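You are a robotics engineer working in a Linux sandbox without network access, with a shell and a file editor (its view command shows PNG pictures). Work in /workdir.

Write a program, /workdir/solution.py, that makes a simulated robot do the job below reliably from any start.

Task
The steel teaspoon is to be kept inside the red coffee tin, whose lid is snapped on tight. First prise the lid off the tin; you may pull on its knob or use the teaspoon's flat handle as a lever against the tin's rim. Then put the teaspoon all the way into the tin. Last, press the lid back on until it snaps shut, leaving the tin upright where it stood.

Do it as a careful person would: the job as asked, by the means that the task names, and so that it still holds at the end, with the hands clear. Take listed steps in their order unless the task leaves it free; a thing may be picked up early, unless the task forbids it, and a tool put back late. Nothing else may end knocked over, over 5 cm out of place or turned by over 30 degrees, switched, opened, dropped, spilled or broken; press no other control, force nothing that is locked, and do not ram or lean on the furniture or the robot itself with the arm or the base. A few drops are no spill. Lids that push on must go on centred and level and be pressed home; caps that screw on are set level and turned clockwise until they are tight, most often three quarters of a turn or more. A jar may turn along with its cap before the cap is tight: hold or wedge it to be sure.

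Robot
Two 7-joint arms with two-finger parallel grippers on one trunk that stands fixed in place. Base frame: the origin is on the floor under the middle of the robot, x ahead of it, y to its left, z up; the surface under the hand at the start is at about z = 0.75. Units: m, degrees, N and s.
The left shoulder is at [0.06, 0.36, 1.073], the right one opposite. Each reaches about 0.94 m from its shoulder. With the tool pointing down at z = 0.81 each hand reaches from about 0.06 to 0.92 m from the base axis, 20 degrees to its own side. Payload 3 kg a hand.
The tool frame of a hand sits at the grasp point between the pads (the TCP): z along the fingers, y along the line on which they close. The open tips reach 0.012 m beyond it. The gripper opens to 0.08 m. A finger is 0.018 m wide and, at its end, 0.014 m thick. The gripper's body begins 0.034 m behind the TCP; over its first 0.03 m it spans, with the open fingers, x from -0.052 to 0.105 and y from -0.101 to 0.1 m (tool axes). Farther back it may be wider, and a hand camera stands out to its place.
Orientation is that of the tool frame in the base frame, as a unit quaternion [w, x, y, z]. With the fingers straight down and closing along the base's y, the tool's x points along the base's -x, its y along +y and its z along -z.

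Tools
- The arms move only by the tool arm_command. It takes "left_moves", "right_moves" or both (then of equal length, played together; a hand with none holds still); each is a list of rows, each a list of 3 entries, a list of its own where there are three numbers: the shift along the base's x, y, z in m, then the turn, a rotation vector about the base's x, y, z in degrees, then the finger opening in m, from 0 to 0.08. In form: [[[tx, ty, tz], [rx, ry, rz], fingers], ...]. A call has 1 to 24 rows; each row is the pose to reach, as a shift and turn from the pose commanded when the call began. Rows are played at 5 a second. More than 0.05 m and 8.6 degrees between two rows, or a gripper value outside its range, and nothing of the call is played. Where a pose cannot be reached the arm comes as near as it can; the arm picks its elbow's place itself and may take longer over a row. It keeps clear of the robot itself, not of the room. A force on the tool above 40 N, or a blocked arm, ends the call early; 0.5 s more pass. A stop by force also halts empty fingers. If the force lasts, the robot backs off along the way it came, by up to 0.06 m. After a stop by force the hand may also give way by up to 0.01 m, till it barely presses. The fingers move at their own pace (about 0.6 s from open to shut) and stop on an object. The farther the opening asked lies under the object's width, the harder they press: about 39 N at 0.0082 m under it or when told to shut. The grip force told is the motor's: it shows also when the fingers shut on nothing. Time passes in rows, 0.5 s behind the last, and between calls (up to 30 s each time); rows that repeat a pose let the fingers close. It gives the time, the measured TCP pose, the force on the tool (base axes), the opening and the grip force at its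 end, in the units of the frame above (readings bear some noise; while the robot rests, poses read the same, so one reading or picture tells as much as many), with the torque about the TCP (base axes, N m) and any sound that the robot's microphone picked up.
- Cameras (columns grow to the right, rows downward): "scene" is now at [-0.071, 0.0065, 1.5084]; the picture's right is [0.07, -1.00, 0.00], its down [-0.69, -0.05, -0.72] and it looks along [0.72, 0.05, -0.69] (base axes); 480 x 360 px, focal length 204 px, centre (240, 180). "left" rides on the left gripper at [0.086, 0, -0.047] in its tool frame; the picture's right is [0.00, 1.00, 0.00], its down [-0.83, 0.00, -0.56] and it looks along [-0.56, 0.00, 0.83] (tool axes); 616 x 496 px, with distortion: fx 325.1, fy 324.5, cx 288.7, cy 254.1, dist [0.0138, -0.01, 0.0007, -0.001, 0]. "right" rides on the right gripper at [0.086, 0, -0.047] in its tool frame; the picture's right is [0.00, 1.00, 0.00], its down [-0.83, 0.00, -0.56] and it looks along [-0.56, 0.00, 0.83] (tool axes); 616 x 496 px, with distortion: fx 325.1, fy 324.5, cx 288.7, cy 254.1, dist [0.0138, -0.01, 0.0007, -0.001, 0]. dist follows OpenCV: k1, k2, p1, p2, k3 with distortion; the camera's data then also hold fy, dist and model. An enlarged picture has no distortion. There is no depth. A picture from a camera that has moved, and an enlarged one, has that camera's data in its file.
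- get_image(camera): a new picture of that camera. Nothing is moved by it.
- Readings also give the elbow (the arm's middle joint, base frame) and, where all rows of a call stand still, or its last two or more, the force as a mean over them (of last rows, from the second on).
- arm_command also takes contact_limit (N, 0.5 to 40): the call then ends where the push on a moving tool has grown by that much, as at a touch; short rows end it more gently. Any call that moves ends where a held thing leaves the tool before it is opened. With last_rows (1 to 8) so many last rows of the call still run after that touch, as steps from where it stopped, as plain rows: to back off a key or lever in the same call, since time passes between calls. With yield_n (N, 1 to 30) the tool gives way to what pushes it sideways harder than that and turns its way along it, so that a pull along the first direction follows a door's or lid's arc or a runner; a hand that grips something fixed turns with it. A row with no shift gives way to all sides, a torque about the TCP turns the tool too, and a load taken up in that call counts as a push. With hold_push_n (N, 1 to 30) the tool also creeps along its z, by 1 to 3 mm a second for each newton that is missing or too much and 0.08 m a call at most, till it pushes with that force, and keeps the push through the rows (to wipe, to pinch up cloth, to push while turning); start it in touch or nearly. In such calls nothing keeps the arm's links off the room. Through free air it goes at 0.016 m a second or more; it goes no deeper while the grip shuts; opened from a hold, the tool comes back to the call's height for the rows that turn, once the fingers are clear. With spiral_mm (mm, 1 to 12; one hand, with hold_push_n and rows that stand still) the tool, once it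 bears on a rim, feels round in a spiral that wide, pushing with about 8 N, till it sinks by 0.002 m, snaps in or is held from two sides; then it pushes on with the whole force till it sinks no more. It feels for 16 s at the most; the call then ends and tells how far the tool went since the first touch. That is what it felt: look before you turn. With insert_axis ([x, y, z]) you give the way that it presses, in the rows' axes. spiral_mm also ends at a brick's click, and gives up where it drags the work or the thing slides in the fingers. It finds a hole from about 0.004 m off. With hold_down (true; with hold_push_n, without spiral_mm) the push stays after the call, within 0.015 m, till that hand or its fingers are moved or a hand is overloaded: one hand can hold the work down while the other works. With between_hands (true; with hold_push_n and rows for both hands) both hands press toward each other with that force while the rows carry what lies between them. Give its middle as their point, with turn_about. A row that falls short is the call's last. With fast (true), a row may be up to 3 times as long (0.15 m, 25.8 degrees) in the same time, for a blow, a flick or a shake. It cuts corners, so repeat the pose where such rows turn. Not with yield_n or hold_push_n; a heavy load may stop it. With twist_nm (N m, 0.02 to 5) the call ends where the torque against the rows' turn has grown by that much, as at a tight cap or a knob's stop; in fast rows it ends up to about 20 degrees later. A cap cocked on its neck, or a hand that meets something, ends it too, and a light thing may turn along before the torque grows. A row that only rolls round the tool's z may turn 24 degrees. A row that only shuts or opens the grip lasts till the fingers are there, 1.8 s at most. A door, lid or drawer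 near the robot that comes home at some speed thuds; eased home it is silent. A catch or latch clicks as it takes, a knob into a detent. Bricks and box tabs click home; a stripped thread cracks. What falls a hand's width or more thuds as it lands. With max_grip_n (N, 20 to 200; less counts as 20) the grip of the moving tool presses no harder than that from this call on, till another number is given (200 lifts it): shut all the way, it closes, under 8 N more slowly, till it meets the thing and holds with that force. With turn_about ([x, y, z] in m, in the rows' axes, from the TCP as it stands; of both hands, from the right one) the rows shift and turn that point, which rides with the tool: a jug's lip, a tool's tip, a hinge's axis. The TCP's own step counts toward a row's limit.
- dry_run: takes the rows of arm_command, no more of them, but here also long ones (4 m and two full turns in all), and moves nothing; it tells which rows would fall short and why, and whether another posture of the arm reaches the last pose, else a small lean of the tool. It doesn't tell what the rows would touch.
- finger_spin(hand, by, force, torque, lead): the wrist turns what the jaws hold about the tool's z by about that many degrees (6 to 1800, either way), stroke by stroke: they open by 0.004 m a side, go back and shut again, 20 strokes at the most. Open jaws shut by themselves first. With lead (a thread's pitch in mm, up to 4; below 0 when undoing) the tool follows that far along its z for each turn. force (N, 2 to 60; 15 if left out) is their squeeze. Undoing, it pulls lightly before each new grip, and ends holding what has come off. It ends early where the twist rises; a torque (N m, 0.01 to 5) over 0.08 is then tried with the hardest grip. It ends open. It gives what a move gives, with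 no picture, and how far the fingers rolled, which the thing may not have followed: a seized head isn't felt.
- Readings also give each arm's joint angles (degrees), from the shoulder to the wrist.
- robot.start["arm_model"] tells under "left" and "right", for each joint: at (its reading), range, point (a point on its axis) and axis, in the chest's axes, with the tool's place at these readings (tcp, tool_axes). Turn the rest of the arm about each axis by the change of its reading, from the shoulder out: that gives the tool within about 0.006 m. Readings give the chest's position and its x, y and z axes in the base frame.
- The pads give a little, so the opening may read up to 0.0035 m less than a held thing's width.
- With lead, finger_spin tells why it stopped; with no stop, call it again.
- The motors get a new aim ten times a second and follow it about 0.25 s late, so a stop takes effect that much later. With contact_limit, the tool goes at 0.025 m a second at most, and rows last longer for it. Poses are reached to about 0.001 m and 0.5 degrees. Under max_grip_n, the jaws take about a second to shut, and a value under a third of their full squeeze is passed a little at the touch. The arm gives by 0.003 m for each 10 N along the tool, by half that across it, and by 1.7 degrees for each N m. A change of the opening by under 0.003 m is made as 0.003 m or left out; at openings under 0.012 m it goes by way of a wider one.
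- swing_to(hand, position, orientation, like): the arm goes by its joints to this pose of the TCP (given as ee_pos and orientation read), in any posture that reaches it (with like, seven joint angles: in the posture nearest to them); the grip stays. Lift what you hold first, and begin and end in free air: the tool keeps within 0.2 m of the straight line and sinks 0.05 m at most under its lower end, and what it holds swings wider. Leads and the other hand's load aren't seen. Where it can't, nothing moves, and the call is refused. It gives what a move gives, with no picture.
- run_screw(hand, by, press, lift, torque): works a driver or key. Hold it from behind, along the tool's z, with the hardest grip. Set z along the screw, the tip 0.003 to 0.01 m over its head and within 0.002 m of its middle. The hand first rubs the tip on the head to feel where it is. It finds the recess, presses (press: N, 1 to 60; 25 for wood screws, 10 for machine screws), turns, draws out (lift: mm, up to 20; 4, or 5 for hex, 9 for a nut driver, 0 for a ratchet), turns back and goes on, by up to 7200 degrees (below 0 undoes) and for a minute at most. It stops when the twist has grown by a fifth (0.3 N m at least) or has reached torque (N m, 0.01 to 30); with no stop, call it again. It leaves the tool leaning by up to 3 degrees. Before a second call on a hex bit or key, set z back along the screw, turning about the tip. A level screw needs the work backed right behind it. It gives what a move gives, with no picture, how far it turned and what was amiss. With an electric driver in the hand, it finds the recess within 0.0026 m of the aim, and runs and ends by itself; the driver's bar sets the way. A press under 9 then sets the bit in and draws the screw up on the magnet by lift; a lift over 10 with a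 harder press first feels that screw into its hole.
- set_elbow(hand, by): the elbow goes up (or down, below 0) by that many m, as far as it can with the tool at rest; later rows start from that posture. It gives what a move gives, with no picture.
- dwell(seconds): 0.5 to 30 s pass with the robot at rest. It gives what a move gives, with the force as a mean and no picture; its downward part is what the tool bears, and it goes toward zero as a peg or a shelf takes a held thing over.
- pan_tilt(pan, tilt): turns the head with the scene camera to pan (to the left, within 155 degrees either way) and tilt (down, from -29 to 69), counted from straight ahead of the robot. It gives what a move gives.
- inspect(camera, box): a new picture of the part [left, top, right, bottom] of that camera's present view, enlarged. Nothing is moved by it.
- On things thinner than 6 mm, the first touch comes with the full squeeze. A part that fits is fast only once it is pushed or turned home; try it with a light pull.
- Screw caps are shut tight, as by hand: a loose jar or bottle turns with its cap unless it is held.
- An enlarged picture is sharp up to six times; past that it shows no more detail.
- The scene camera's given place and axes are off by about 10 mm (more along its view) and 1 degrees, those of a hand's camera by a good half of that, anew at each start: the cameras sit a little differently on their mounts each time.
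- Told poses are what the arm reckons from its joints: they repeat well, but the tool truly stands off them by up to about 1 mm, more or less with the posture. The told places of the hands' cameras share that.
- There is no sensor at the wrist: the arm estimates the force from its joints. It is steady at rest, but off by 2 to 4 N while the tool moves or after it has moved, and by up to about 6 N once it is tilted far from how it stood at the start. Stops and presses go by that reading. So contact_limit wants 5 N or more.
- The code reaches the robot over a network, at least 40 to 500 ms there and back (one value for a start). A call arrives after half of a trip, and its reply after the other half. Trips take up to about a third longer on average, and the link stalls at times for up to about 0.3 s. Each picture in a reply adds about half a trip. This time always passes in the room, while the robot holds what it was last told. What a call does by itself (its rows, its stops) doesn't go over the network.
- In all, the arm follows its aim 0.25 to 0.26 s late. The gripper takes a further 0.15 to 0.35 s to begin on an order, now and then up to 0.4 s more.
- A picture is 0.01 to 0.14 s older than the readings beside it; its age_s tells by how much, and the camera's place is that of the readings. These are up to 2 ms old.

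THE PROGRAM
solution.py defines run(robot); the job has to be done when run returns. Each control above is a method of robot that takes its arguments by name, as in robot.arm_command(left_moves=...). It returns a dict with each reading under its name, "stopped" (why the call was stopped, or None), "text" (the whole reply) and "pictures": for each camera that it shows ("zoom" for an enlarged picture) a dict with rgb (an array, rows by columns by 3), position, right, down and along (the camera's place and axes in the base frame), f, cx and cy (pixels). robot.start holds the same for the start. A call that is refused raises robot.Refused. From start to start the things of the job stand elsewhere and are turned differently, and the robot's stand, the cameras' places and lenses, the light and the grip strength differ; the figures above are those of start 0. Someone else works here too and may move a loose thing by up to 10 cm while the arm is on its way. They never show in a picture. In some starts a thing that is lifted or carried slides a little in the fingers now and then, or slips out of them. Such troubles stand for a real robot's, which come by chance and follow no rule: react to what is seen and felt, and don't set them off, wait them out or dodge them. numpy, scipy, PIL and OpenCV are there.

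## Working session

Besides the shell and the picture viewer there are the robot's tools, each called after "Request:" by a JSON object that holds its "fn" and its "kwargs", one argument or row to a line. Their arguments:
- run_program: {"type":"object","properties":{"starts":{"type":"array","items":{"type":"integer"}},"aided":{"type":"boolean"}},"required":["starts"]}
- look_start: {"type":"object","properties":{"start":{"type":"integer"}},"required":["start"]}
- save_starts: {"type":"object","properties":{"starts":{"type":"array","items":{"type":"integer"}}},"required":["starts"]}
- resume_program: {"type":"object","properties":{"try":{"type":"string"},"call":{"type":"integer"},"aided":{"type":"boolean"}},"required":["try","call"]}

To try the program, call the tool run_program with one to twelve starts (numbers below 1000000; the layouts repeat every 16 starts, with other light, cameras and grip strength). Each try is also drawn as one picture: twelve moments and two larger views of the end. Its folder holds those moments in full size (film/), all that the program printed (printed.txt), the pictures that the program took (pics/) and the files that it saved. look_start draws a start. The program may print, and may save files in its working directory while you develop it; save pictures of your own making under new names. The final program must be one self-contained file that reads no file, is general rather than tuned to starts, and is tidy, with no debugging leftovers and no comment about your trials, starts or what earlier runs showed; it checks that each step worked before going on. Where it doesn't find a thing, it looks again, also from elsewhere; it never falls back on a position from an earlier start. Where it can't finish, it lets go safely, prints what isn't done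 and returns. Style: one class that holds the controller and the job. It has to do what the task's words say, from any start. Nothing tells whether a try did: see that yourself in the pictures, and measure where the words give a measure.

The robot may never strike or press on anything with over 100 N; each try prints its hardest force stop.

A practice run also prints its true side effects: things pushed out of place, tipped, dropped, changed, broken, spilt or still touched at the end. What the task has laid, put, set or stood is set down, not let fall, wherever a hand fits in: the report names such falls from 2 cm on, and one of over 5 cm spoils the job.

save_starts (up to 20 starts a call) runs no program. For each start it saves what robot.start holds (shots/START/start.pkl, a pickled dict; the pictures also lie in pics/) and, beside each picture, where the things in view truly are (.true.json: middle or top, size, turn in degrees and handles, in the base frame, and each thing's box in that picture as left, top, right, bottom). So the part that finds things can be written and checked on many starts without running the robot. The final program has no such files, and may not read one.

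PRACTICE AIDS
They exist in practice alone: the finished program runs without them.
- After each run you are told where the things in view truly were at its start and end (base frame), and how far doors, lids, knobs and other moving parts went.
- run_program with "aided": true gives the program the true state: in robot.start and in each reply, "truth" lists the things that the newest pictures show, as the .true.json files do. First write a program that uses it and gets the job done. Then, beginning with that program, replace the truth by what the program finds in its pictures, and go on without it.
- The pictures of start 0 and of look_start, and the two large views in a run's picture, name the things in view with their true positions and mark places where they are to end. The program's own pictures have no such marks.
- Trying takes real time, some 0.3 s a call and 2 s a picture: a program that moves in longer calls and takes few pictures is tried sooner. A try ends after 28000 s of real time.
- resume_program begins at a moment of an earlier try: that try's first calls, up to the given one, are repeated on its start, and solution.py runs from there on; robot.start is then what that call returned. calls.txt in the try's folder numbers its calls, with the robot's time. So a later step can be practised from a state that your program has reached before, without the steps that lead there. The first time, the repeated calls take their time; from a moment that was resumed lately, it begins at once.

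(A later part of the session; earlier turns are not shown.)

```bash
cd /workdir && cat src/e_job.py
```

```text
    # ------------------------------------------------------------------ searching

    def search(self, name, spot, last, hands):
        """Look for a thing where it last was, then all over the table with either hand."""
        lookouts = [(hands[0], last)] * (last is not None)
        lookouts += [(hand, np.array([x, SIDE[hand] * y, TABLE])) for y, hand, x in product((0.07, 0.35), hands, (0.8, 0.5))]
        for hand, target in lookouts:
            spin = self.outward(hand, target)
            distance = np.clip(apart(target, SHOULDER[hand]) - 0.06, 0.38, 0.68)
            self.travel(hand, at_height(SHOULDER[hand] + distance * bearing(spin), TABLE + 0.34), attitude(spin), 0.06)
            found = spot(self.look(hand))
            if found is not None:
                return found
        found = None if self.tin is None or self.load[RIGHT] else spot(self.look_down_on_tin())
        if found is None:
            raise RuntimeError(f"the {name} is nowhere to be seen")
        return found

    def look_down_on_tin(self):
        """A picture from straight above the tin, the camera turned to the far side."""
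        axes = attitude(self.outward(RIGHT, self.tin) + 180, -32)
        place = self.tin + 0.32 * UP - axes @ CAMERA
        while not self.reaches(RIGHT, place, axes) and apart(place, self.tin) < 0.1:
            place -= 0.01 * unit(place - SHOULDER[RIGHT])
        self.travel(RIGHT, place, axes, 0.06, height=CRUISE + 0.02)
        return self.look(RIGHT)

    def find_tin(self):
        self.place_tin(self.search("tin", self.spot_tin, self.tin, (RIGHT, LEFT)))

    def place_tin(self, tin):
        self.tin = tin
        if self.shut:
            self.lid = tin + SEAT * UP, UP

    def find_lid(self):
        if not self.shut:
            on_tin = apart(self.lid[0], self.tin) < 0.1 and self.spot_lid(self.look_down_on_tin())
            self.lid = on_tin or self.search("lid", self.spot_lid, self.lid[0], (RIGHT, LEFT))

    def find_spoon(self):
        self.spoon = self.search("spoon", self.spot_spoon, self.spoon and self.spoon[0], (LEFT, RIGHT))

    def check_tin(self, shot):
        """Bring the tin's place up to date; returns how far that moved it."""
        tin = self.spot_tin(shot)
        if tin is None:
            raise RuntimeError("the tin is not where it was")
        shift = apart(tin, self.tin)
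        self.place_tin(tin)
        return shift

    def check_lid(self, shot):
        """Bring the lid's pose up to date, whether it is on the tin, in a hand or on the table."""
        if self.shut:
            self.check_tin(shot)
        elif holders := self.holders("lid"):
            self.lid = self.fit([shot], self.tin, self.lid, (30, 20, 12, 8, 5, 3, 3, 2), lid_play=0.003, lid_tilt=5)[1]
            self.load[holders[0]].pose = self.in_tool(holders[0], self.lid)
            self.note("held lid", *self.lid, self.likeness(shot, "lid", self.tin, self.lid))
        elif lid := self.spot_lid(shot):
            self.lid = lid
        else:
            raise RuntimeError("the lid is not where it was")

    def check_spoon(self, shot):
        whole = shot.tool[0][2] > TABLE + 0.05  # from lower down, part of it is hidden
        if spoon := whole and self.spot_spoon(shot):
            self.spoon = spoon
        elif not self.spoon_lies_still(shot):
            raise RuntimeError("the spoon is not where it was")

    # ------------------------------------------------------------------ picking up and setting down

    def approach(self, name, grasps, check):
        """Bring open fingers round a thing, looking again over it and at it, in case it has moved.

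        grasps() lists the ways to grip the thing as it lies, always in the same order. Returns the hand.
        """
        for _ in range(6):
            options = sorted(enumerate(grasps()), key=lambda option: option[1].cost)
            choice = next((i for i, grasp in options if grasp.cost < np.inf and self.fits(*grasp[:4], name)), None)
            if choice is None:
                raise RuntimeError(f"no hand gets at the {name}")
            hand, place, axes, opening, way_in, _ = dict(options)[choice]
            self.travel(hand, place - 0.075 * way_in, axes, opening)
            check(self.look(hand))
            hand, place, axes, opening, way_in, _ = grasps()[choice]
            if not self.is_near(hand, place - 0.075 * way_in, axes, 0.014, 12):
                continue
            self.move(hand, place - 0.03 * way_in, axes, step=0.015)
            self.move(hand, place, axes, step=0.005, touch=7)
            try:
                check(self.look(hand))
            except RuntimeError:
                self.move(hand, place - 0.075 * way_in, axes, step=0.02)
                raise
            if self.is_near(hand, *grasps()[choice][1:3], 0.005, 10):
                return hand
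            self.note("again", self.pose(hand)[0] - place, grasps()[choice].place - place)
            self.move(hand, place - 0.075 * way_in, axes, step=0.02)
        raise RuntimeError(f"the hand did not get round the {name}")

    def set_down(self, hand):
        """Lower the held thing onto a free part of the table until it touches, and let go."""
        load, axes = self.load[hand], self.pose(hand)[1]
        foot, level = load.footing or load.pose
        axes = turn(turn_vector(axes @ level, UP)) @ axes
        opening = self.width(hand) + 0.02
        if load.name == "spoon":
            spots = self.free_spots(SPOON_SPOT, 0.13)
        else:
            spots = self.free_spots(self.tin + [-0.12, -0.2, 0] if hand == RIGHT else SPOON_SPOT - 0.15 * Y, 0.11)
        for spot, spin in ((spot, spin) for spot in spots for spin in sorted(range(-150, 181, 30), key=abs)):
            turned = turn(spin * UP) @ axes
            place = spot - turned @ foot
            if self.fits(hand, place, turned, opening):
                break
        else:
            raise RuntimeError(f"there is no room for the {load.name}")
        self.travel(hand, place + 0.012 * UP, turned, height=max(place[2], TABLE + 0.04) + TIN_HEIGHT + 0.025)
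        self.move(hand, place - 0.01 * UP, turned, step=0.002, touch=6)
        self.release(hand, opening)
        self.move(hand, place + 0.07 * UP, turned, step=0.02)

    # ------------------------------------------------------------------ the lid

    def knob_grasps(self):
        origin, axis = self.lid
        place = origin + KNOB_GRIP * axis
        axis = UP if axis[2] > 0.995 else axis
        least = self.lean_to_reach(RIGHT, self.tin + (SEAT + KNOB_GRIP) * UP)
        grasps = []
        for hand, spin, lean in product((RIGHT, LEFT), range(-165, 181, 15), (least, 0, 10, 20, 30, 40)):
            axes = turn(turn_vector(UP, axis)) @ attitude(self.outward(hand, place) + spin, lean)
            slant = angle_between(axes[:, 2], -UP)
            cost = slant + abs(spin) / 10 + 100 * (lean < least) + 200 * (hand == LEFT) if slant < 56 else np.inf
            grasps.append(Grasp(hand, place, axes, 0.05, -axis if axis[2] > 0.7 else axes[:, 2], cost))
        return grasps

    def rim_grasps(self):
        origin, axis = self.lid
        grasps = []
        for hand, spin, side in product((RIGHT, LEFT), range(-165, 181, 15), (1, -1)):
            axes = turn(turn_vector(-UP, axis)) @ attitude(self.outward(hand, origin) + spin)
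            place = origin + 0.001 * axis + side * (LID_RADIUS - 0.001) * axes[:, 1]
            cost = abs(spin) / 10 + 200 * (hand == LEFT) - 500 * (place[2] - origin[2])
            grasps.append(Grasp(hand, place, axes, 0.024, axis, cost))
        return grasps

    def take_lid(self):
        """Pick the lid up by its knob, off the tin or off the table. Returns the hand that has it."""
        if self.lid[1][2] < -0.3:
            self.turn_lid_over()
        hand = self.approach("lid", self.knob_grasps, self.check_lid)
        self.grip(hand, "lid", 0.014, 0.026)
        place = self.pose(hand)[0]
        self.move(hand, place + 0.035 * UP, step=0.007)
        shot = self.look(hand)
        if self.shut:  # no pop was heard
            raised, standing = (self.likeness(shot, "tin", self.tin + lift * UP, self.lid) for lift in (0.035, 0))
            if raised > standing:
                self.move(hand, place - 0.003 * UP, step=0.003, touch=7)
                self.release(hand, 0.05)
                raise RuntimeError("the tin came up with its lid")
            self.shut = False
        self.check_lid(shot)
        return hand

    def turn_lid_over(self):
        """Pinch a lid that lies on its back by the rim, pass its knob to the other hand and set it down."""
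        giver = self.approach("lid", self.rim_grasps, self.check_lid)
        taker = OTHER[giver]
        self.grip(giver, "lid", 0.0006, 0.01, foot=at_height(self.lid[0], TABLE))
        facing = {hand: attitude(-90 * side, 78) for hand, side in SIDE.items()}
        self.travel(giver, LID_PASS - facing[giver] @ self.load[giver].pose[0], facing[giver])

        def grasps():
            return [Grasp(taker, self.lid[0] + KNOB_GRIP * self.lid[1], facing[taker], 0.05, -self.lid[1], 0)]

        self.approach("lid", grasps, self.check_lid)
        self.grip(taker, "lid", 0.014, 0.026)
        self.release(giver, 0.02)
        self.move(giver, self.pose(giver)[0] - 0.06 * facing[giver][:, 2], step=0.015)
        self.set_down(taker)
        self.check_lid(self.look(taker))

    def seat_lid(self):
        """Centre the lid that the right hand holds over the tin, level it and press it down."""
        def pose_over_tin(height):
            axes = turn(turn_vector(self.lid[1], UP)) @ self.pose(RIGHT)[1]
            axes = turn((self.outward(RIGHT, self.tin) - self.posture(RIGHT, self.tin, axes)[1]) * UP) @ axes
            return self.tin + height * UP - axes @ self.load[RIGHT].pose[0], axes

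        if not self.reaches(RIGHT, *pose_over_tin(TIN_HEIGHT + 0.025)):
            raise RuntimeError("the lid has to be gripped anew to reach the tin")
        self.travel(RIGHT, *pose_over_tin(TIN_HEIGHT + 0.025), height=CRUISE - 0.025)
        for _ in range(8):
            shot = self.look(RIGHT)
            self.check_lid(shot)
            self.check_tin(shot)
            origin, axis = self.lid
            self.note("seat", (origin - self.tin) * 1000, np.degrees(axis))
            if apart(origin, self.tin) > 0.003 or angle_between(axis, UP) > 2 or origin[2] > TABLE + TIN_HEIGHT + 0.016:
                self.move(RIGHT, *pose_over_tin(TIN_HEIGHT + 0.012), step=0.01)
                continue
            self.move(RIGHT, *pose_over_tin(TIN_HEIGHT + 0.005), step=0.005)
            self.move(RIGHT, *pose_over_tin(SEAT - 0.008), step=0.003, touch=12)
            self.note("pressed", (self.lid[0] - self.tin) * 1000, self.shut)
            if self.shut or self.lid[0][2] < TABLE + SEAT + 0.004:
                self.release(RIGHT, 0.05)
                return
            self.move(RIGHT, self.pose(RIGHT)[0] + 0.014 * UP, step=0.005)
        raise RuntimeError("the lid does not go on")

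    def press_lid(self, force):
        """Press on the knob with the shut fingertips."""
        knob = self.tin + (SEAT + KNOB_TOP) * UP
        axes = attitude(self.outward(RIGHT, knob), self.lean_to_reach(RIGHT, knob))
        place = knob - 0.012 * axes[:, 2]
        self.move(RIGHT, self.pose(RIGHT)[0] + 0.035 * UP, step=0.015)
        self.move(RIGHT, place + 0.012 * UP, axes, step=0.015)
        self.set_fingers(RIGHT, 0.0)
        self.move(RIGHT, place - 0.014 * UP, axes, step=0.003, touch=force)
        self.note("press", (self.pose(RIGHT)[0] - place) * 1000, self.shut)
        self.move(RIGHT, place + 0.02 * UP, axes, step=0.01)

    # ------------------------------------------------------------------ the spoon

    def spoon_grasps(self):
        """Cheapest are the grasps from which the left hand can pass the spoon on; the others only move it."""
        middle, bowl = self.spoon
        skews = (0, 7, -7, 14, -14, 21, -21, 30, -30)
        grasps = []
        for hand, flip, along, skew in product((LEFT, RIGHT), (0, 180), (0, -0.03, -0.055), skews):
            sideways = bearing(self.outward(hand, middle) - 90)
            leans = [*np.outer((0, 7, 14, 21), sideways), *np.outer((20, -20, 40, -40), np.cross(UP, bowl))]
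            for lean in leans:
                axes = turn(lean) @ attitude(heading(bowl) + 180 + flip + skew)
                opening = 0.03 if abs(axes[2, 1]) < 0.1 else 0.02
                tips = on_fingers(FINGERTIP, opening).reshape(-1, 3) @ axes.T
                place = at_height(middle + along * bowl - 0.005 * axes[:, 2], TABLE + 0.0012 - tips[:, 2].min())
                slant = np.linalg.norm(lean)
                detour = hand == RIGHT or flip or along or slant > 15
                cost = abs(skew) + 1.5 * slant - 200 * along + 200 * bool(detour)
                grasps.append(Grasp(hand, place, axes, opening, -UP, cost))
        return grasps

    def take_spoon(self):
        """Pick the spoon up with the left hand, first laying it elsewhere if it lies awkwardly."""
        for _ in range(3):
            self.find_spoon()
            hand = self.approach("spoon", self.spoon_grasps, self.check_spoon)
            self.grip(hand, "spoon", 0.0006, 0.012, foot=self.spoon[0])
            middle, bowl = np.array(self.load[hand].pose) * [1, 0, 1]  # the fingers centre and straighten it
            self.load[hand].pose = middle, unit(bowl)
            self.move(hand, self.pose(hand)[0] + 0.05 * UP, step=0.015)
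            if hand == LEFT and unit(bowl)[0] > 0.95 and middle @ bowl < 0.015:
                return
            self.set_down(hand)
        raise RuntimeError("the spoon cannot be gripped well")

    def pass_spoon(self):
        """Give the spoon's handle from the left hand to the right."""
        middle, bowl = self.load[LEFT].pose
        face = np.cross(Y, bowl)
        handle = middle - (SPOON_END - HANDLE_GRIP) * bowl + 0.003 * face
        giver = attitude(-90, 45 - np.degrees(np.arcsin(bowl[2])))
        ahead = giver @ unit(bowl + 0.1 * face)
        taker = np.column_stack([-X, np.cross(X, ahead), ahead])
        for spot, height in product(islice(self.free_spots(SPOON_SPOT, 0.1), 60), (0.1, 0.13, 0.22)):
            place = spot + height * UP
            stations = place + giver @ handle - np.outer([0, 0.06], ahead)
            if self.fits(LEFT, place, giver, 0.04) and all(self.fits(RIGHT, at, taker, 0.05) for at in stations):
                break
        else:
            raise RuntimeError("there is no room to pass the spoon")
        self.note("pass", place)
        self.travel(LEFT, place, giver)
        grasp = self.pose(LEFT)[0] + self.pose(LEFT)[1] @ handle
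        self.travel(RIGHT, grasp - 0.06 * ahead, taker, 0.05)
        try:
            self.move(RIGHT, grasp, taker, step=0.015)
            self.grip(RIGHT, "spoon", 0.0006, 0.012, foot=grasp + SPOON_REACH * ahead)
        except RuntimeError:
            self.move(RIGHT, grasp - 0.06 * ahead, step=0.02)
            raise
        self.spoon_passed = True
        self.release(LEFT, 0.04)
        self.move(LEFT, place - 0.08 * giver[:, 2] + 0.02 * Y, step=0.02)
        self.rest(LEFT)

    def lower_spoon(self):
        """Lower the spoon into the tin, bowl first and leaning, and let go once it stands on the bottom."""
        spin = self.outward(RIGHT, self.tin)
        axes = attitude(spin, 20)

        def tip_at(height, ahead=0.0):
            return self.tin + height * UP + ahead * bearing(spin) - SPOON_REACH * axes[:, 2]

        for _ in range(4):
            above = tip_at(TIN_HEIGHT + 0.035)
            self.travel(RIGHT, above, axes, height=above[2])
            if self.check_tin(self.look(RIGHT)) > 0.012:
                continue
            if not self.move(RIGHT, tip_at(TIN_HEIGHT - 0.02), axes, step=0.01, touch=7):
                self.move(RIGHT, tip_at(0.02, 0.027), axes, step=0.01, touch=7)
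            if self.pose(RIGHT)[0][2] < tip_at(0.025)[2]:
                self.move(RIGHT, tip_at(-0.004, 0.027), axes, step=0.002, touch=5)
                self.note("let go", self.pose(RIGHT)[0] - tip_at(0, 0.027))
                self.release(RIGHT, 0.014)
                return
        raise RuntimeError("the spoon does not go into the tin")

    # ------------------------------------------------------------------ the job

    def prepare(self):
        for hand, first in self.first_shots.items():
            self.rest(hand)
            shots = [first, self.photograph(hand)]
            self.calibrate(shots)
            for shot in shots:
                self.survey(shot)
        self.spoon = self.spot_spoon(self.first_shots[LEFT])

    def open_tin(self):
        self.find_tin()
        self.find_lid()
        near_spoon = self.spoon and apart(self.lid[0], self.spoon[0]) < 0.15
        if near_spoon or apart(self.lid[0], self.tin) < 0.08:
            hand = self.take_lid()
            self.set_down(hand)
            self.check_lid(self.look(hand))

    def stow_spoon(self):
        if self.load[RIGHT]:
            self.find_tin()
        elif self.spoon_passed and self.spoon_shows_in_tin(self.look_down_on_tin()):
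            return
        else:
            self.take_spoon()
            self.pass_spoon()
        self.lower_spoon()
        if not self.spoon_shows_in_tin(self.look_down_on_tin()):
            raise RuntimeError("the spoon does not show in the tin")

    def close_tin(self):
        self.find_tin()
        if self.shut:
            return
        self.find_lid()
        if self.take_lid() == LEFT:
            raise RuntimeError("the lid has to be laid nearer to the right hand")
        self.seat_lid()
        self.press_lid(15)
        if not self.shut:
            self.press_lid(28)
        if not self.shut:
            raise RuntimeError("the lid did not snap shut")
        self.find_tin()

    def withdraw(self, keep_spoon=False):
        """Set down what is held and take both hands out of the way."""
        for hand in sorted(SIDE, key=lambda hand: bool(self.load[hand])):
            if self.load[hand] and not (keep_spoon and self.spoon_passed and self.holders("spoon") == [RIGHT]):
                self.set_down(hand)
            self.rest(hand)

    def persist(self, step, tries=8):
        """Do a step, withdrawing and beginning it again after each mishap. Returns whether it got done."""
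        for attempt in range(tries):
            try:
                if attempt:
                    self.withdraw(keep_spoon=True)
                step()
                return True
            except RuntimeError as trouble:
                print(f"Mishap: {trouble}.")
        return False

    def run(self):
        steps = [(self.prepare, "looking round"), (self.open_tin, "taking the lid off"),
                 (self.stow_spoon, "putting the spoon in"), (self.close_tin, "pressing the lid shut")]
        while steps and self.persist(steps[0][0]):
            steps.pop(0)
        self.persist(self.withdraw)
        print("Not done: " + ", ".join(name for _, name in steps) + "." if steps else "The spoon is in the shut tin.")


def run(robot):
    TinJob(robot).run()
```

```bash
cd /workdir && cat dev/off.py dev/t9.py dev/wrap.py dev/invert.py dev/ed.py dev/log.sh dev/dry.py; ls runs | tail -30
```

```text
"offline helpers"
import sys, pickle, json, glob, time, re
import numpy as np, cv2
np.set_printoptions(precision=4, suppress=True, linewidth=170)
from scipy.spatial.transform import Rotation as Rot
def build():
    src = ''.join(open(f).read() for f in sorted(glob.glob('/workdir/src/*.py')))
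    import types; m = types.ModuleType('sol'); exec(compile(src, 'sol', 'exec'), m.__dict__); return m
M = build()
class Off(M.TinJob):
    def __init__(s):
        class R: start = pickle.load(open('/workdir/shots/0/start.pkl', 'rb'))
        super().__init__(R); s.table_colour = {}
    def note(s, *a): s.noted = a
    def develop(s, h, pic):
        sh = super().develop(h, pic); sh.rgb = pic['rgb']; return sh
    def shot(s, f, survey=True):
        r = pickle.load(open(f[:-4] + '.pkl', 'rb')); s.reading = r['read']; vars(s).update(r['state'])
        sh = s.develop(r['cam'], dict(r['pic'], rgb=cv2.imread(f[:-4] + '.png')[..., ::-1])); sh.truth = r['truth']
        return s.survey(sh) if survey else sh
    def replay(s, run, upto):
        s.views = []
        for n in range(1, upto + 1):
            mount = pickle.load(open(f'{run}/s{upto:03d}.pkl', 'rb'))['state']['mount']
            sh = s.shot(f'{run}/s{n:03d}.png', False); s.mount = mount; s.survey(sh)
        return sh
    def rec(s, f):
        r = pickle.load(open(f, 'rb')); s.reading = r['read']; sh = s.develop(r['cam'], r['pic']); sh.truth = r['truth']; return sh
    def start(s, n, h):
        S = pickle.load(open(f'/workdir/shots/{n}/start.pkl', 'rb')); s.reading = S; sh = s.develop(h, S['pictures'][h])
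        sh.truth = {o['name']: o for o in json.load(open(f'/workdir/shots/{n}/pics/000_scene.true.json'))['things']}; return sh
def before(pattern, word):
    "shots whose log entry is followed by a note beginning with word"
    out = []
    for log in sorted(glob.glob(f'/workdir/runs/{pattern}/log.txt')):
        n = None
        for l in open(log):
            m = re.search(r'\. shot (\d+)', l)
            if m: n = int(m[1])
            elif re.search(r'\. ' + word, l) and n: out.append(log[:-7] + f's{n:03d}.png'); n = None
    return out
def bgr(sh): return sh.rgb[..., ::-1].clip(0, 255).astype(np.uint8).copy()
def dots(im, uv, col=(0, 255, 0)):
    for u in uv.reshape(-1, 2):
        if np.abs(u).max() < 3000: cv2.circle(im, (int(round(u[0])), int(round(u[1]))), 1, col, -1)
def label(im, t): cv2.putText(im, t, (3, 14), 0, 0.45, (0, 255, 255), 1); return im
def mont(ims, cols, w=None, out='/workdir/my/m.png'):
    if w: ims = [cv2.resize(i, (w, int(i.shape[0] * w / i.shape[1])), interpolation=cv2.INTER_AREA) for i in ims]
    ims = list(ims)
    while len(ims) % cols: ims.append(np.zeros_like(ims[0]))
    cv2.imwrite(out, np.vstack([np.hstack(ims[i:i + cols]) for i in range(0, len(ims), cols)]))
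from off import *
J = Off()
for f in before('01[123]_*', 'spoon'):
    try: sh = J.shot(f)
    except Exception as e: print(f, e); continue
    T = sh.truth['teaspoon']; t = np.array(T['centre']); t[2] = .75
    if sh.hand == 'right' and f.endswith(('002.png', '004.png')): continue
    J.spoon = None; J.noted = None
    r = J.spot_spoon(sh); sc = J.noted
    J.spoon = (t, M.bearing(float(T['yaw']))); J.spoon_lies_still(sh); a = J.noted[1]
    bs = []
    for d in (0.04 * J.spoon[1], -0.04 * J.spoon[1], 0.02 * np.cross(M.UP, J.spoon[1])):
        J.spoon = (t + d, J.spoon[1]); J.spoon_lies_still(sh); bs.append(J.noted[1])
    print(f.split('/')[-2][2:], f[-7:-4], f'z={sh.tool[0][2]:.2f}', f'{sc[1]:.2f}' if sc else None, ((sc[2] - t) * 1000)[:2].round() if sc else '', round(M.wrap(sc[3] - T['yaw'])) if sc else '', f'still {a:.2f}', np.round(bs, 2))


# ---- development wrapper
import builtins, pickle, traceback, time as _time
np.set_printoptions(precision=4, suppress=True, linewidth=170)
_log = open('log.txt', 'w')
def _say(*a): builtins.print(*a, file=_log, flush=True)
class Dev(TinJob):
    def __init__(s, robot):
        s.truth = {}; s.n = 0; s.calls = 0; s.depth = 0; s.take(robot.start); super().__init__(robot)
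    def take(s, rep):
        t = rep.get('truth')
        if t:
            if isinstance(t, dict): t = t.get('things', t)
            if isinstance(t, dict): t = [o for v in t.values() for o in (v['things'] if isinstance(v, dict) else v)]
            for o in t: s.truth[o['name']] = o
    def note(s, *w): _say('   ' * s.depth + '  .', *[np.round(x, 4) if isinstance(x, (float, np.floating)) else x for x in w])
    def call(s, tool, **kw):
        s.calls += 1
        try: rep = super().call(tool, **kw)
        except RuntimeError:
            s.note(f'#{s.calls}', s.reading.get('stopped')); raise
        s.take(rep)
        extra = [l for l in rep['text'].split('\n') if l.startswith(('heard', 'stopped')) and 'None' not in l or 'out of reach' in l]
        if extra: s.note(f'#{s.calls}', ' | '.join(extra)[:150])
        return rep
    def develop(s, hand, pic):
        sh = super().develop(hand, pic); s.n += 1
        cv2.imwrite(f's{s.n:03d}.png', pic['rgb'][..., ::-1])
        pickle.dump(dict(cam=hand, pic={k: v for k, v in pic.items() if k != 'rgb'}, read={k: v for k, v in s.reading.items() if k not in ('pictures', 'arm_model')}, truth=dict(s.truth),
                         state={k: getattr(s, k) for k in ('mount', 'table_colour', 'tin', 'lid', 'spoon', 'shut')}), open(f's{s.n:03d}.pkl', 'wb'))
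        T = ' '.join(f"{n[-3:]}{o['centre']}/{o['yaw']:.0f}/{o['tilt']}" for n, o in s.truth.items() if n in ('red coffee tin', 'coffee tin lid', 'teaspoon'))
        s.note(f'shot {s.n} {hand} #{s.calls}', s.pose(hand)[0], T)
        return sh
def _trace(name):
    def f(s, *a, **k):
        _say('   ' * s.depth + f"{name} t={s.reading['clock']:.0f} #{s.calls}", *[x for x in a if isinstance(x, (str, float, int))]); s.depth += 1
        try: return getattr(TinJob, name)(s, *a, **k)
        except RuntimeError as e:
            if not getattr(e, 'told', 0): e.told = 1; s.note('!!!', e, *[(h, s.pose(h)[0], s.width(h)) for h in SIDE])
            raise
        finally:
            s.depth -= 1
            if name == 'grip': s.note('width', s.width(a[0]))
    setattr(Dev, name, f)
for _n in 'prepare open_tin stow_spoon close_tin withdraw search approach set_down take_lid turn_lid_over seat_lid press_lid take_spoon pass_spoon lower_spoon grip'.split(): _trace(_n)
def run(robot):
    job = Dev(robot); t = _time.process_time()
    try: job.run()
    except SystemExit: pass
    except Exception: builtins.print(traceback.format_exc()); _say(traceback.format_exc())
    builtins.print(f"t={job.reading['clock']:.0f} calls={job.calls} shots={job.n} cpu={_time.process_time() - t:.0f}")
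def _stage_invert(s):
    s.find_tin(); s.take_lid()
    facing = {h: attitude(-90 * sd, 78) for h, sd in SIDE.items()}
    s.travel(RIGHT, LID_PASS - facing[RIGHT] @ s.load[RIGHT].pose[0], facing[RIGHT])
    o, a = s.lid
    axes = turn(turn_vector(facing[LEFT][:, 2], a)) @ facing[LEFT]
    place = o + 0.001 * a + (LID_RADIUS - 0.001) * axes[:, 1] * np.sign(-axes[0, 1])
    s.travel(LEFT, place - 0.05 * a, axes, 0.024); s.move(LEFT, place, axes, step=0.01)
    s.grip(LEFT, 'lid', 0.0006, 0.01)
    s.load[LEFT].footing = s.in_tool(LEFT, (o + KNOB_TOP * a, -a))
    s.release(RIGHT, 0.05); s.move(RIGHT, s.pose(RIGHT)[0] - 0.06 * facing[RIGHT][:, 2]); s.rest(RIGHT)
    s.set_down(LEFT); s.rest(LEFT)
    s.note('STAGED')
_open = Dev.open_tin
def _open2(s):
    if not getattr(s, 'staged', 0):
        s.staged = 1; _stage_invert(s)
    return _open(s)
Dev.open_tin = _open2
import re
A, B, C, D, E = ['/workdir/src/' + n for n in ('a_head.py', 'b_move.py', 'c_vision.py', 'd_find.py', 'e_job.py')]
def sub(f, a, b):
    t = open(f).read(); assert t.count(a) == 1, (f, a, t.count(a)); open(f, 'w').write(t.replace(a, b))
def swap(f, name, new):
    t = open(f).read(); t2, n = re.subn(r'    def ' + name + r'\(self.*?\n\n(?=    def |    @|    # ---|\ndef |\Z)', lambda m: new + '\n' * bool(new), t, count=1, flags=re.S)
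    assert n == 1, name; open(f, 'w').write(t2)
#!/bin/sh
# log.sh RUN FROM-PATTERN [lines]
sed -n "/$2/,\$p" /workdir/runs/$1/log.txt | sed -E 's/tin\[[^]]*\]\/-?[0-9]+\/0 //; s/the force on the tool changed.*/touch/; s/; the commanded.*//; s/array//g' | cut -c1-190 | head -${3:-100}
def run(robot):
    s = Dev(robot)
    for place, axes in (([0.6, 0.1, 0.8], attitude(-20, 0)), ([0.6, 0.1, 0.8], attitude(160, -55)), ([0.55, 0.2, 0.8], attitude(160, -75)), ([0.85, 0.1, 0.8], attitude(-20, -55)), ([0.7, 0.1, 0.8], attitude(70, -55))):
        here, turned = s.pose(LEFT)
        r = robot.dry_run(left_moves=[[(np.array(place) - here).tolist(), turn_between(turned, axes).tolist(), 0.04]])
        print(list(r.keys()), r['text'], r.get('stopped'))
007_start7
008_start7
009_start0
009_start1
009_start12
009_start13
009_start3
009_start5
009_start8
009_start9
010_start11
010_start12
010_start15
010_start7
011_start7
012_start16
012_start17
012_start18
012_start19
012_start20
012_start21
012_start22
012_start24
013_start16
013_start23
014_start16
014_start23
014_start26
014_start30
015_start16
```

```bash
cd /workdir && ls runs/014_start30 | head -30; cat runs/014_start30/printed.txt | head -30; dev/log.sh 014_start30 . 100 | head -120
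```

```text
calls.txt
film
film.png
log.txt
pics
printed.txt
s001.pkl
s001.png
s002.pkl
s002.png
s003.pkl
s003.png
s004.pkl
s004.png
s005.pkl
s005.png
s006.pkl
s006.png
s007.pkl
s007.png
s008.pkl
s008.png
s009.pkl
s009.png
s010.pkl
s010.png
s011.pkl
s011.png
s012.pkl
s012.png
Mishap: the spoon slipped out of the left hand.
Mishap: no hand gets at the spoon.
Mishap: no hand gets at the spoon.
Mishap: no hand gets at the spoon.
Mishap: no hand gets at the spoon.
Mishap: no hand gets at the spoon.
Mishap: no hand gets at the spoon.
Mishap: the left hand did not get the spoon.
Not done: putting the spoon in, pressing the lid shut.
t=221 calls=112 shots=34 cpu=14
  . shot 1 left #0 [0.4787 0.2562 1.151 ] oon[0.698, 0.17, 0.757]/142/0 lid[0.758, -0.005, 0.893]/66/0
  . shot 2 right #0 [ 0.6399 -0.1979  1.1815] oon[0.698, 0.17, 0.757]/142/0 lid[0.758, -0.005, 0.893]/66/0
prepare t=0 #0
     . shot 3 left #2 [0.4795 0.3601 1.1229] oon[0.698, 0.17, 0.757]/142/0 lid[0.758, -0.005, 0.893]/66/0
     . shot 4 right #4 [ 0.4795 -0.3591  1.1226] oon[0.698, 0.17, 0.757]/142/0 lid[0.758, -0.005, 0.893]/66/0
     . spoon 0.9631 [0.6995 0.1662 0.75  ] 143.0
search t=4 #4 tin
     . shot 5 right #6 [ 0.694  -0.1125  1.0902] oon[0.698, 0.17, 0.757]/142/0 lid[0.758, -0.005, 0.893]/66/0
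     . tin [ 0.7572 -0.0082  0.75  ] 0.9155
take_lid t=8 #6
   approach t=8 #6 lid
        . shot 6 right #8 [ 0.7574 -0.0093  0.9894] oon[0.698, 0.17, 0.757]/142/0 lid[0.758, -0.005, 0.893]/66/0
        . shot 7 right #11 [ 0.7576 -0.0063  0.9135] oon[0.698, 0.17, 0.757]/142/0 lid[0.758, -0.005, 0.893]/66/0
   grip t=17 #11 right lid 0.014 0.026
        . #12 heard: pop
     . width 0.0193
     . shot 8 right #14 [ 0.7578 -0.0068  0.9486] oon[0.698, 0.17, 0.757]/142/0 lid[0.758, -0.006, 0.928]/66/0
     . held lid [ 0.7585 -0.0058  0.905 ] [0.0057 0.0042 1.    ] 0.9646
grip t=37 #19 left lid 0.0006 0.01
  . width 0.0017
set_down t=49 #24 left
     . #27 stopped in row 9 (left hand): touch
  . STAGED
open_tin t=68 #31
   search t=68 #31 tin
        . shot 9 right #33 [ 0.6661 -0.0517  1.09  ] oon[0.698, 0.17, 0.757]/142/0 lid[0.58, -0.061, 0.772]/-159/180
   search t=71 #33 lid
        . shot 10 right #35 [ 0.527  -0.0912  1.0898] oon[0.698, 0.17, 0.757]/142/0 lid[0.58, -0.061, 0.772]/-159/180
        . lid (([ 0.5933, -0.0431,  0.8025]), ([-0.0313,  0.9946,  0.0992])) 0.2996
        . shot 11 right #37 [ 0.6927 -0.1117  1.0912] oon[0.698, 0.17, 0.757]/142/0 lid[0.58, -0.061, 0.772]/-159/180
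        . lid (([ 0.58  , -0.0623,  0.7871]), ([-0.0669,  0.0325, -0.9972])) 0.911
stow_spoon t=76 #37
   take_spoon t=76 #37
      search t=76 #37 spoon
           . shot 12 left #40 [0.6422 0.1839 1.0898] oon[0.698, 0.17, 0.757]/142/0 lid[0.58, -0.061, 0.772]/-159/180
           . spoon 0.6898 [0.699  0.1679 0.75  ] 143.0
           . shot 13 left #42 [0.6929 0.1125 1.0901] oon[0.698, 0.17, 0.757]/142/0 lid[0.58, -0.061, 0.772]/-159/180
           . spoon 0.9933 [0.6995 0.1676 0.75  ] 142.0
      approach t=85 #42 spoon
           . shot 14 left #45 [0.7002 0.1679 0.8385] oon[0.698, 0.17, 0.757]/142/0 lid[0.58, -0.061, 0.772]/-159/180
           . spoon 0.9997 [0.699  0.1696 0.75  ] 142.5
           . shot 15 left #48 [0.6989 0.1701 0.7632] oon[0.698, 0.17, 0.757]/142/0 lid[0.58, -0.061, 0.772]/-159/180
           . still 0.0
      grip t=94 #48 left spoon 0.0006 0.012
        . width 0.005
   pass_spoon t=99 #50
        . pass [0.58 0.1  0.85]
        . #51 stopped in row 6 (left hand): the held thing left the tool
        . !!! the spoon slipped out of the left hand ('left', ([0.6991, 0.1695, 0.9805]), 0.0) ('right', ([ 0.4801, -0.3597,  1.1223]), 0.0403)
withdraw t=101 #51
stow_spoon t=104 #52
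   take_spoon t=104 #52
      search t=104 #52 spoon
           . shot 16 left #54 [0.6404 0.1891 1.0913] oon[0.684, 0.056, 0.758]/32/176 lid[0.58, -0.061, 0.772]/-159/180
           . spoon 0.781 [0.683  0.0546 0.75  ] 37.5
      approach t=107 #54 spoon
           . !!! no hand gets at the spoon ('left', ([0.6404, 0.1891, 1.0913]), 0.0601) ('right', ([ 0.4801, -0.3598,  1.1223]), 0.0403)
withdraw t=107 #54
stow_spoon t=111 #55
   take_spoon t=111 #55
      search t=111 #55 spoon
           . shot 17 left #57 [0.6284 0.0826 1.0902] oon[0.684, 0.056, 0.758]/32/176 lid[0.58, -0.061, 0.772]/-159/180
           . spoon 0.8562 [0.6826 0.0546 0.75  ] 35.0
      approach t=115 #57 spoon
           . shot 18 left #60 [0.6563 0.0375 0.8425] oon[0.684, 0.056, 0.758]/32/176 lid[0.58, -0.061, 0.772]/-159/180
           . spoon 0.7688 [1.1005 0.4566 0.75  ] -140.0
           . !!! no hand gets at the spoon ('left', ([0.6563, 0.0375, 0.8425]), 0.0199) ('right', ([ 0.4801, -0.3596,  1.1224]), 0.0403)
withdraw t=121 #60
stow_spoon t=126 #62
   take_spoon t=126 #62
      search t=126 #62 spoon
           . shot 19 left #64 [0.7369 0.4243 1.0901] oon[0.684, 0.056, 0.758]/32/176 lid[0.58, -0.061, 0.772]/-159/180
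           . spoon 0.4658 [1.072 0.334 0.75 ] -174.5
           . shot 20 left #66 [0.693  0.1107 1.0899] oon[0.684, 0.056, 0.758]/32/176 lid[0.58, -0.061, 0.772]/-159/180
           . spoon 0.8235 [0.684  0.0557 0.75  ] 34.5
      approach t=132 #66 spoon
           . shot 21 left #69 [0.6579 0.0394 0.8414] oon[0.684, 0.056, 0.758]/32/176 lid[0.58, -0.061, 0.772]/-159/180
           . spoon 0.7664 [1.0995 0.4561 0.75  ] -139.5
           . !!! no hand gets at the spoon ('left', ([0.6579, 0.0394, 0.8414]), 0.0199) ('right', ([ 0.4802, -0.3597,  1.1223]), 0.0403)
withdraw t=138 #69
stow_spoon t=144 #71
   take_spoon t=144 #71
      search t=144 #71 spoon
           . shot 22 left #73 [0.7371 0.423  1.0911] oon[0.684, 0.056, 0.758]/32/176 lid[0.58, -0.061, 0.772]/-159/180
           . spoon 0.4677 [1.0745 0.3365 0.75  ] -178.5
           . shot 23 left #75 [0.6929 0.1124 1.0899] oon[0.684, 0.056, 0.758]/32/176 lid[0.58, -0.061, 0.772]/-159/180
           . spoon 0.8241 [0.684  0.0559 0.75  ] 34.5
      approach t=149 #75 spoon
           . shot 24 left #78 [0.6583 0.0403 0.8425] oon[0.684, 0.056, 0.758]/32/176 lid[0.58, -0.061, 0.772]/-159/180
           . spoon 0.7716 [1.101  0.4546 0.75  ] -142.0
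           . !!! no hand gets at the spoon ('left', ([0.6583, 0.0403, 0.8425]), 0.0199) ('right', ([ 0.4799, -0.3596,  1.1225]), 0.0403)
withdraw t=154 #78
stow_spoon t=160 #80
   take_spoon t=160 #80
      search t=160 #80 spoon
           . shot 25 left #82 [0.7371 0.4213 1.0899] oon[0.684, 0.056, 0.758]/32/176 lid[0.58, -0.061, 0.772]/-159/180
           . spoon 0.5048 [1.054  0.3349 0.75  ] 180.0
           . shot 26 left #84 [0.6929 0.1118 1.0907] oon[0.684, 0.056, 0.758]/32/176 lid[0.58, -0.061, 0.772]/-159/180
           . spoon 0.8351 [0.6825 0.0552 0.75  ] 34.5
      approach t=167 #84 spoon
```

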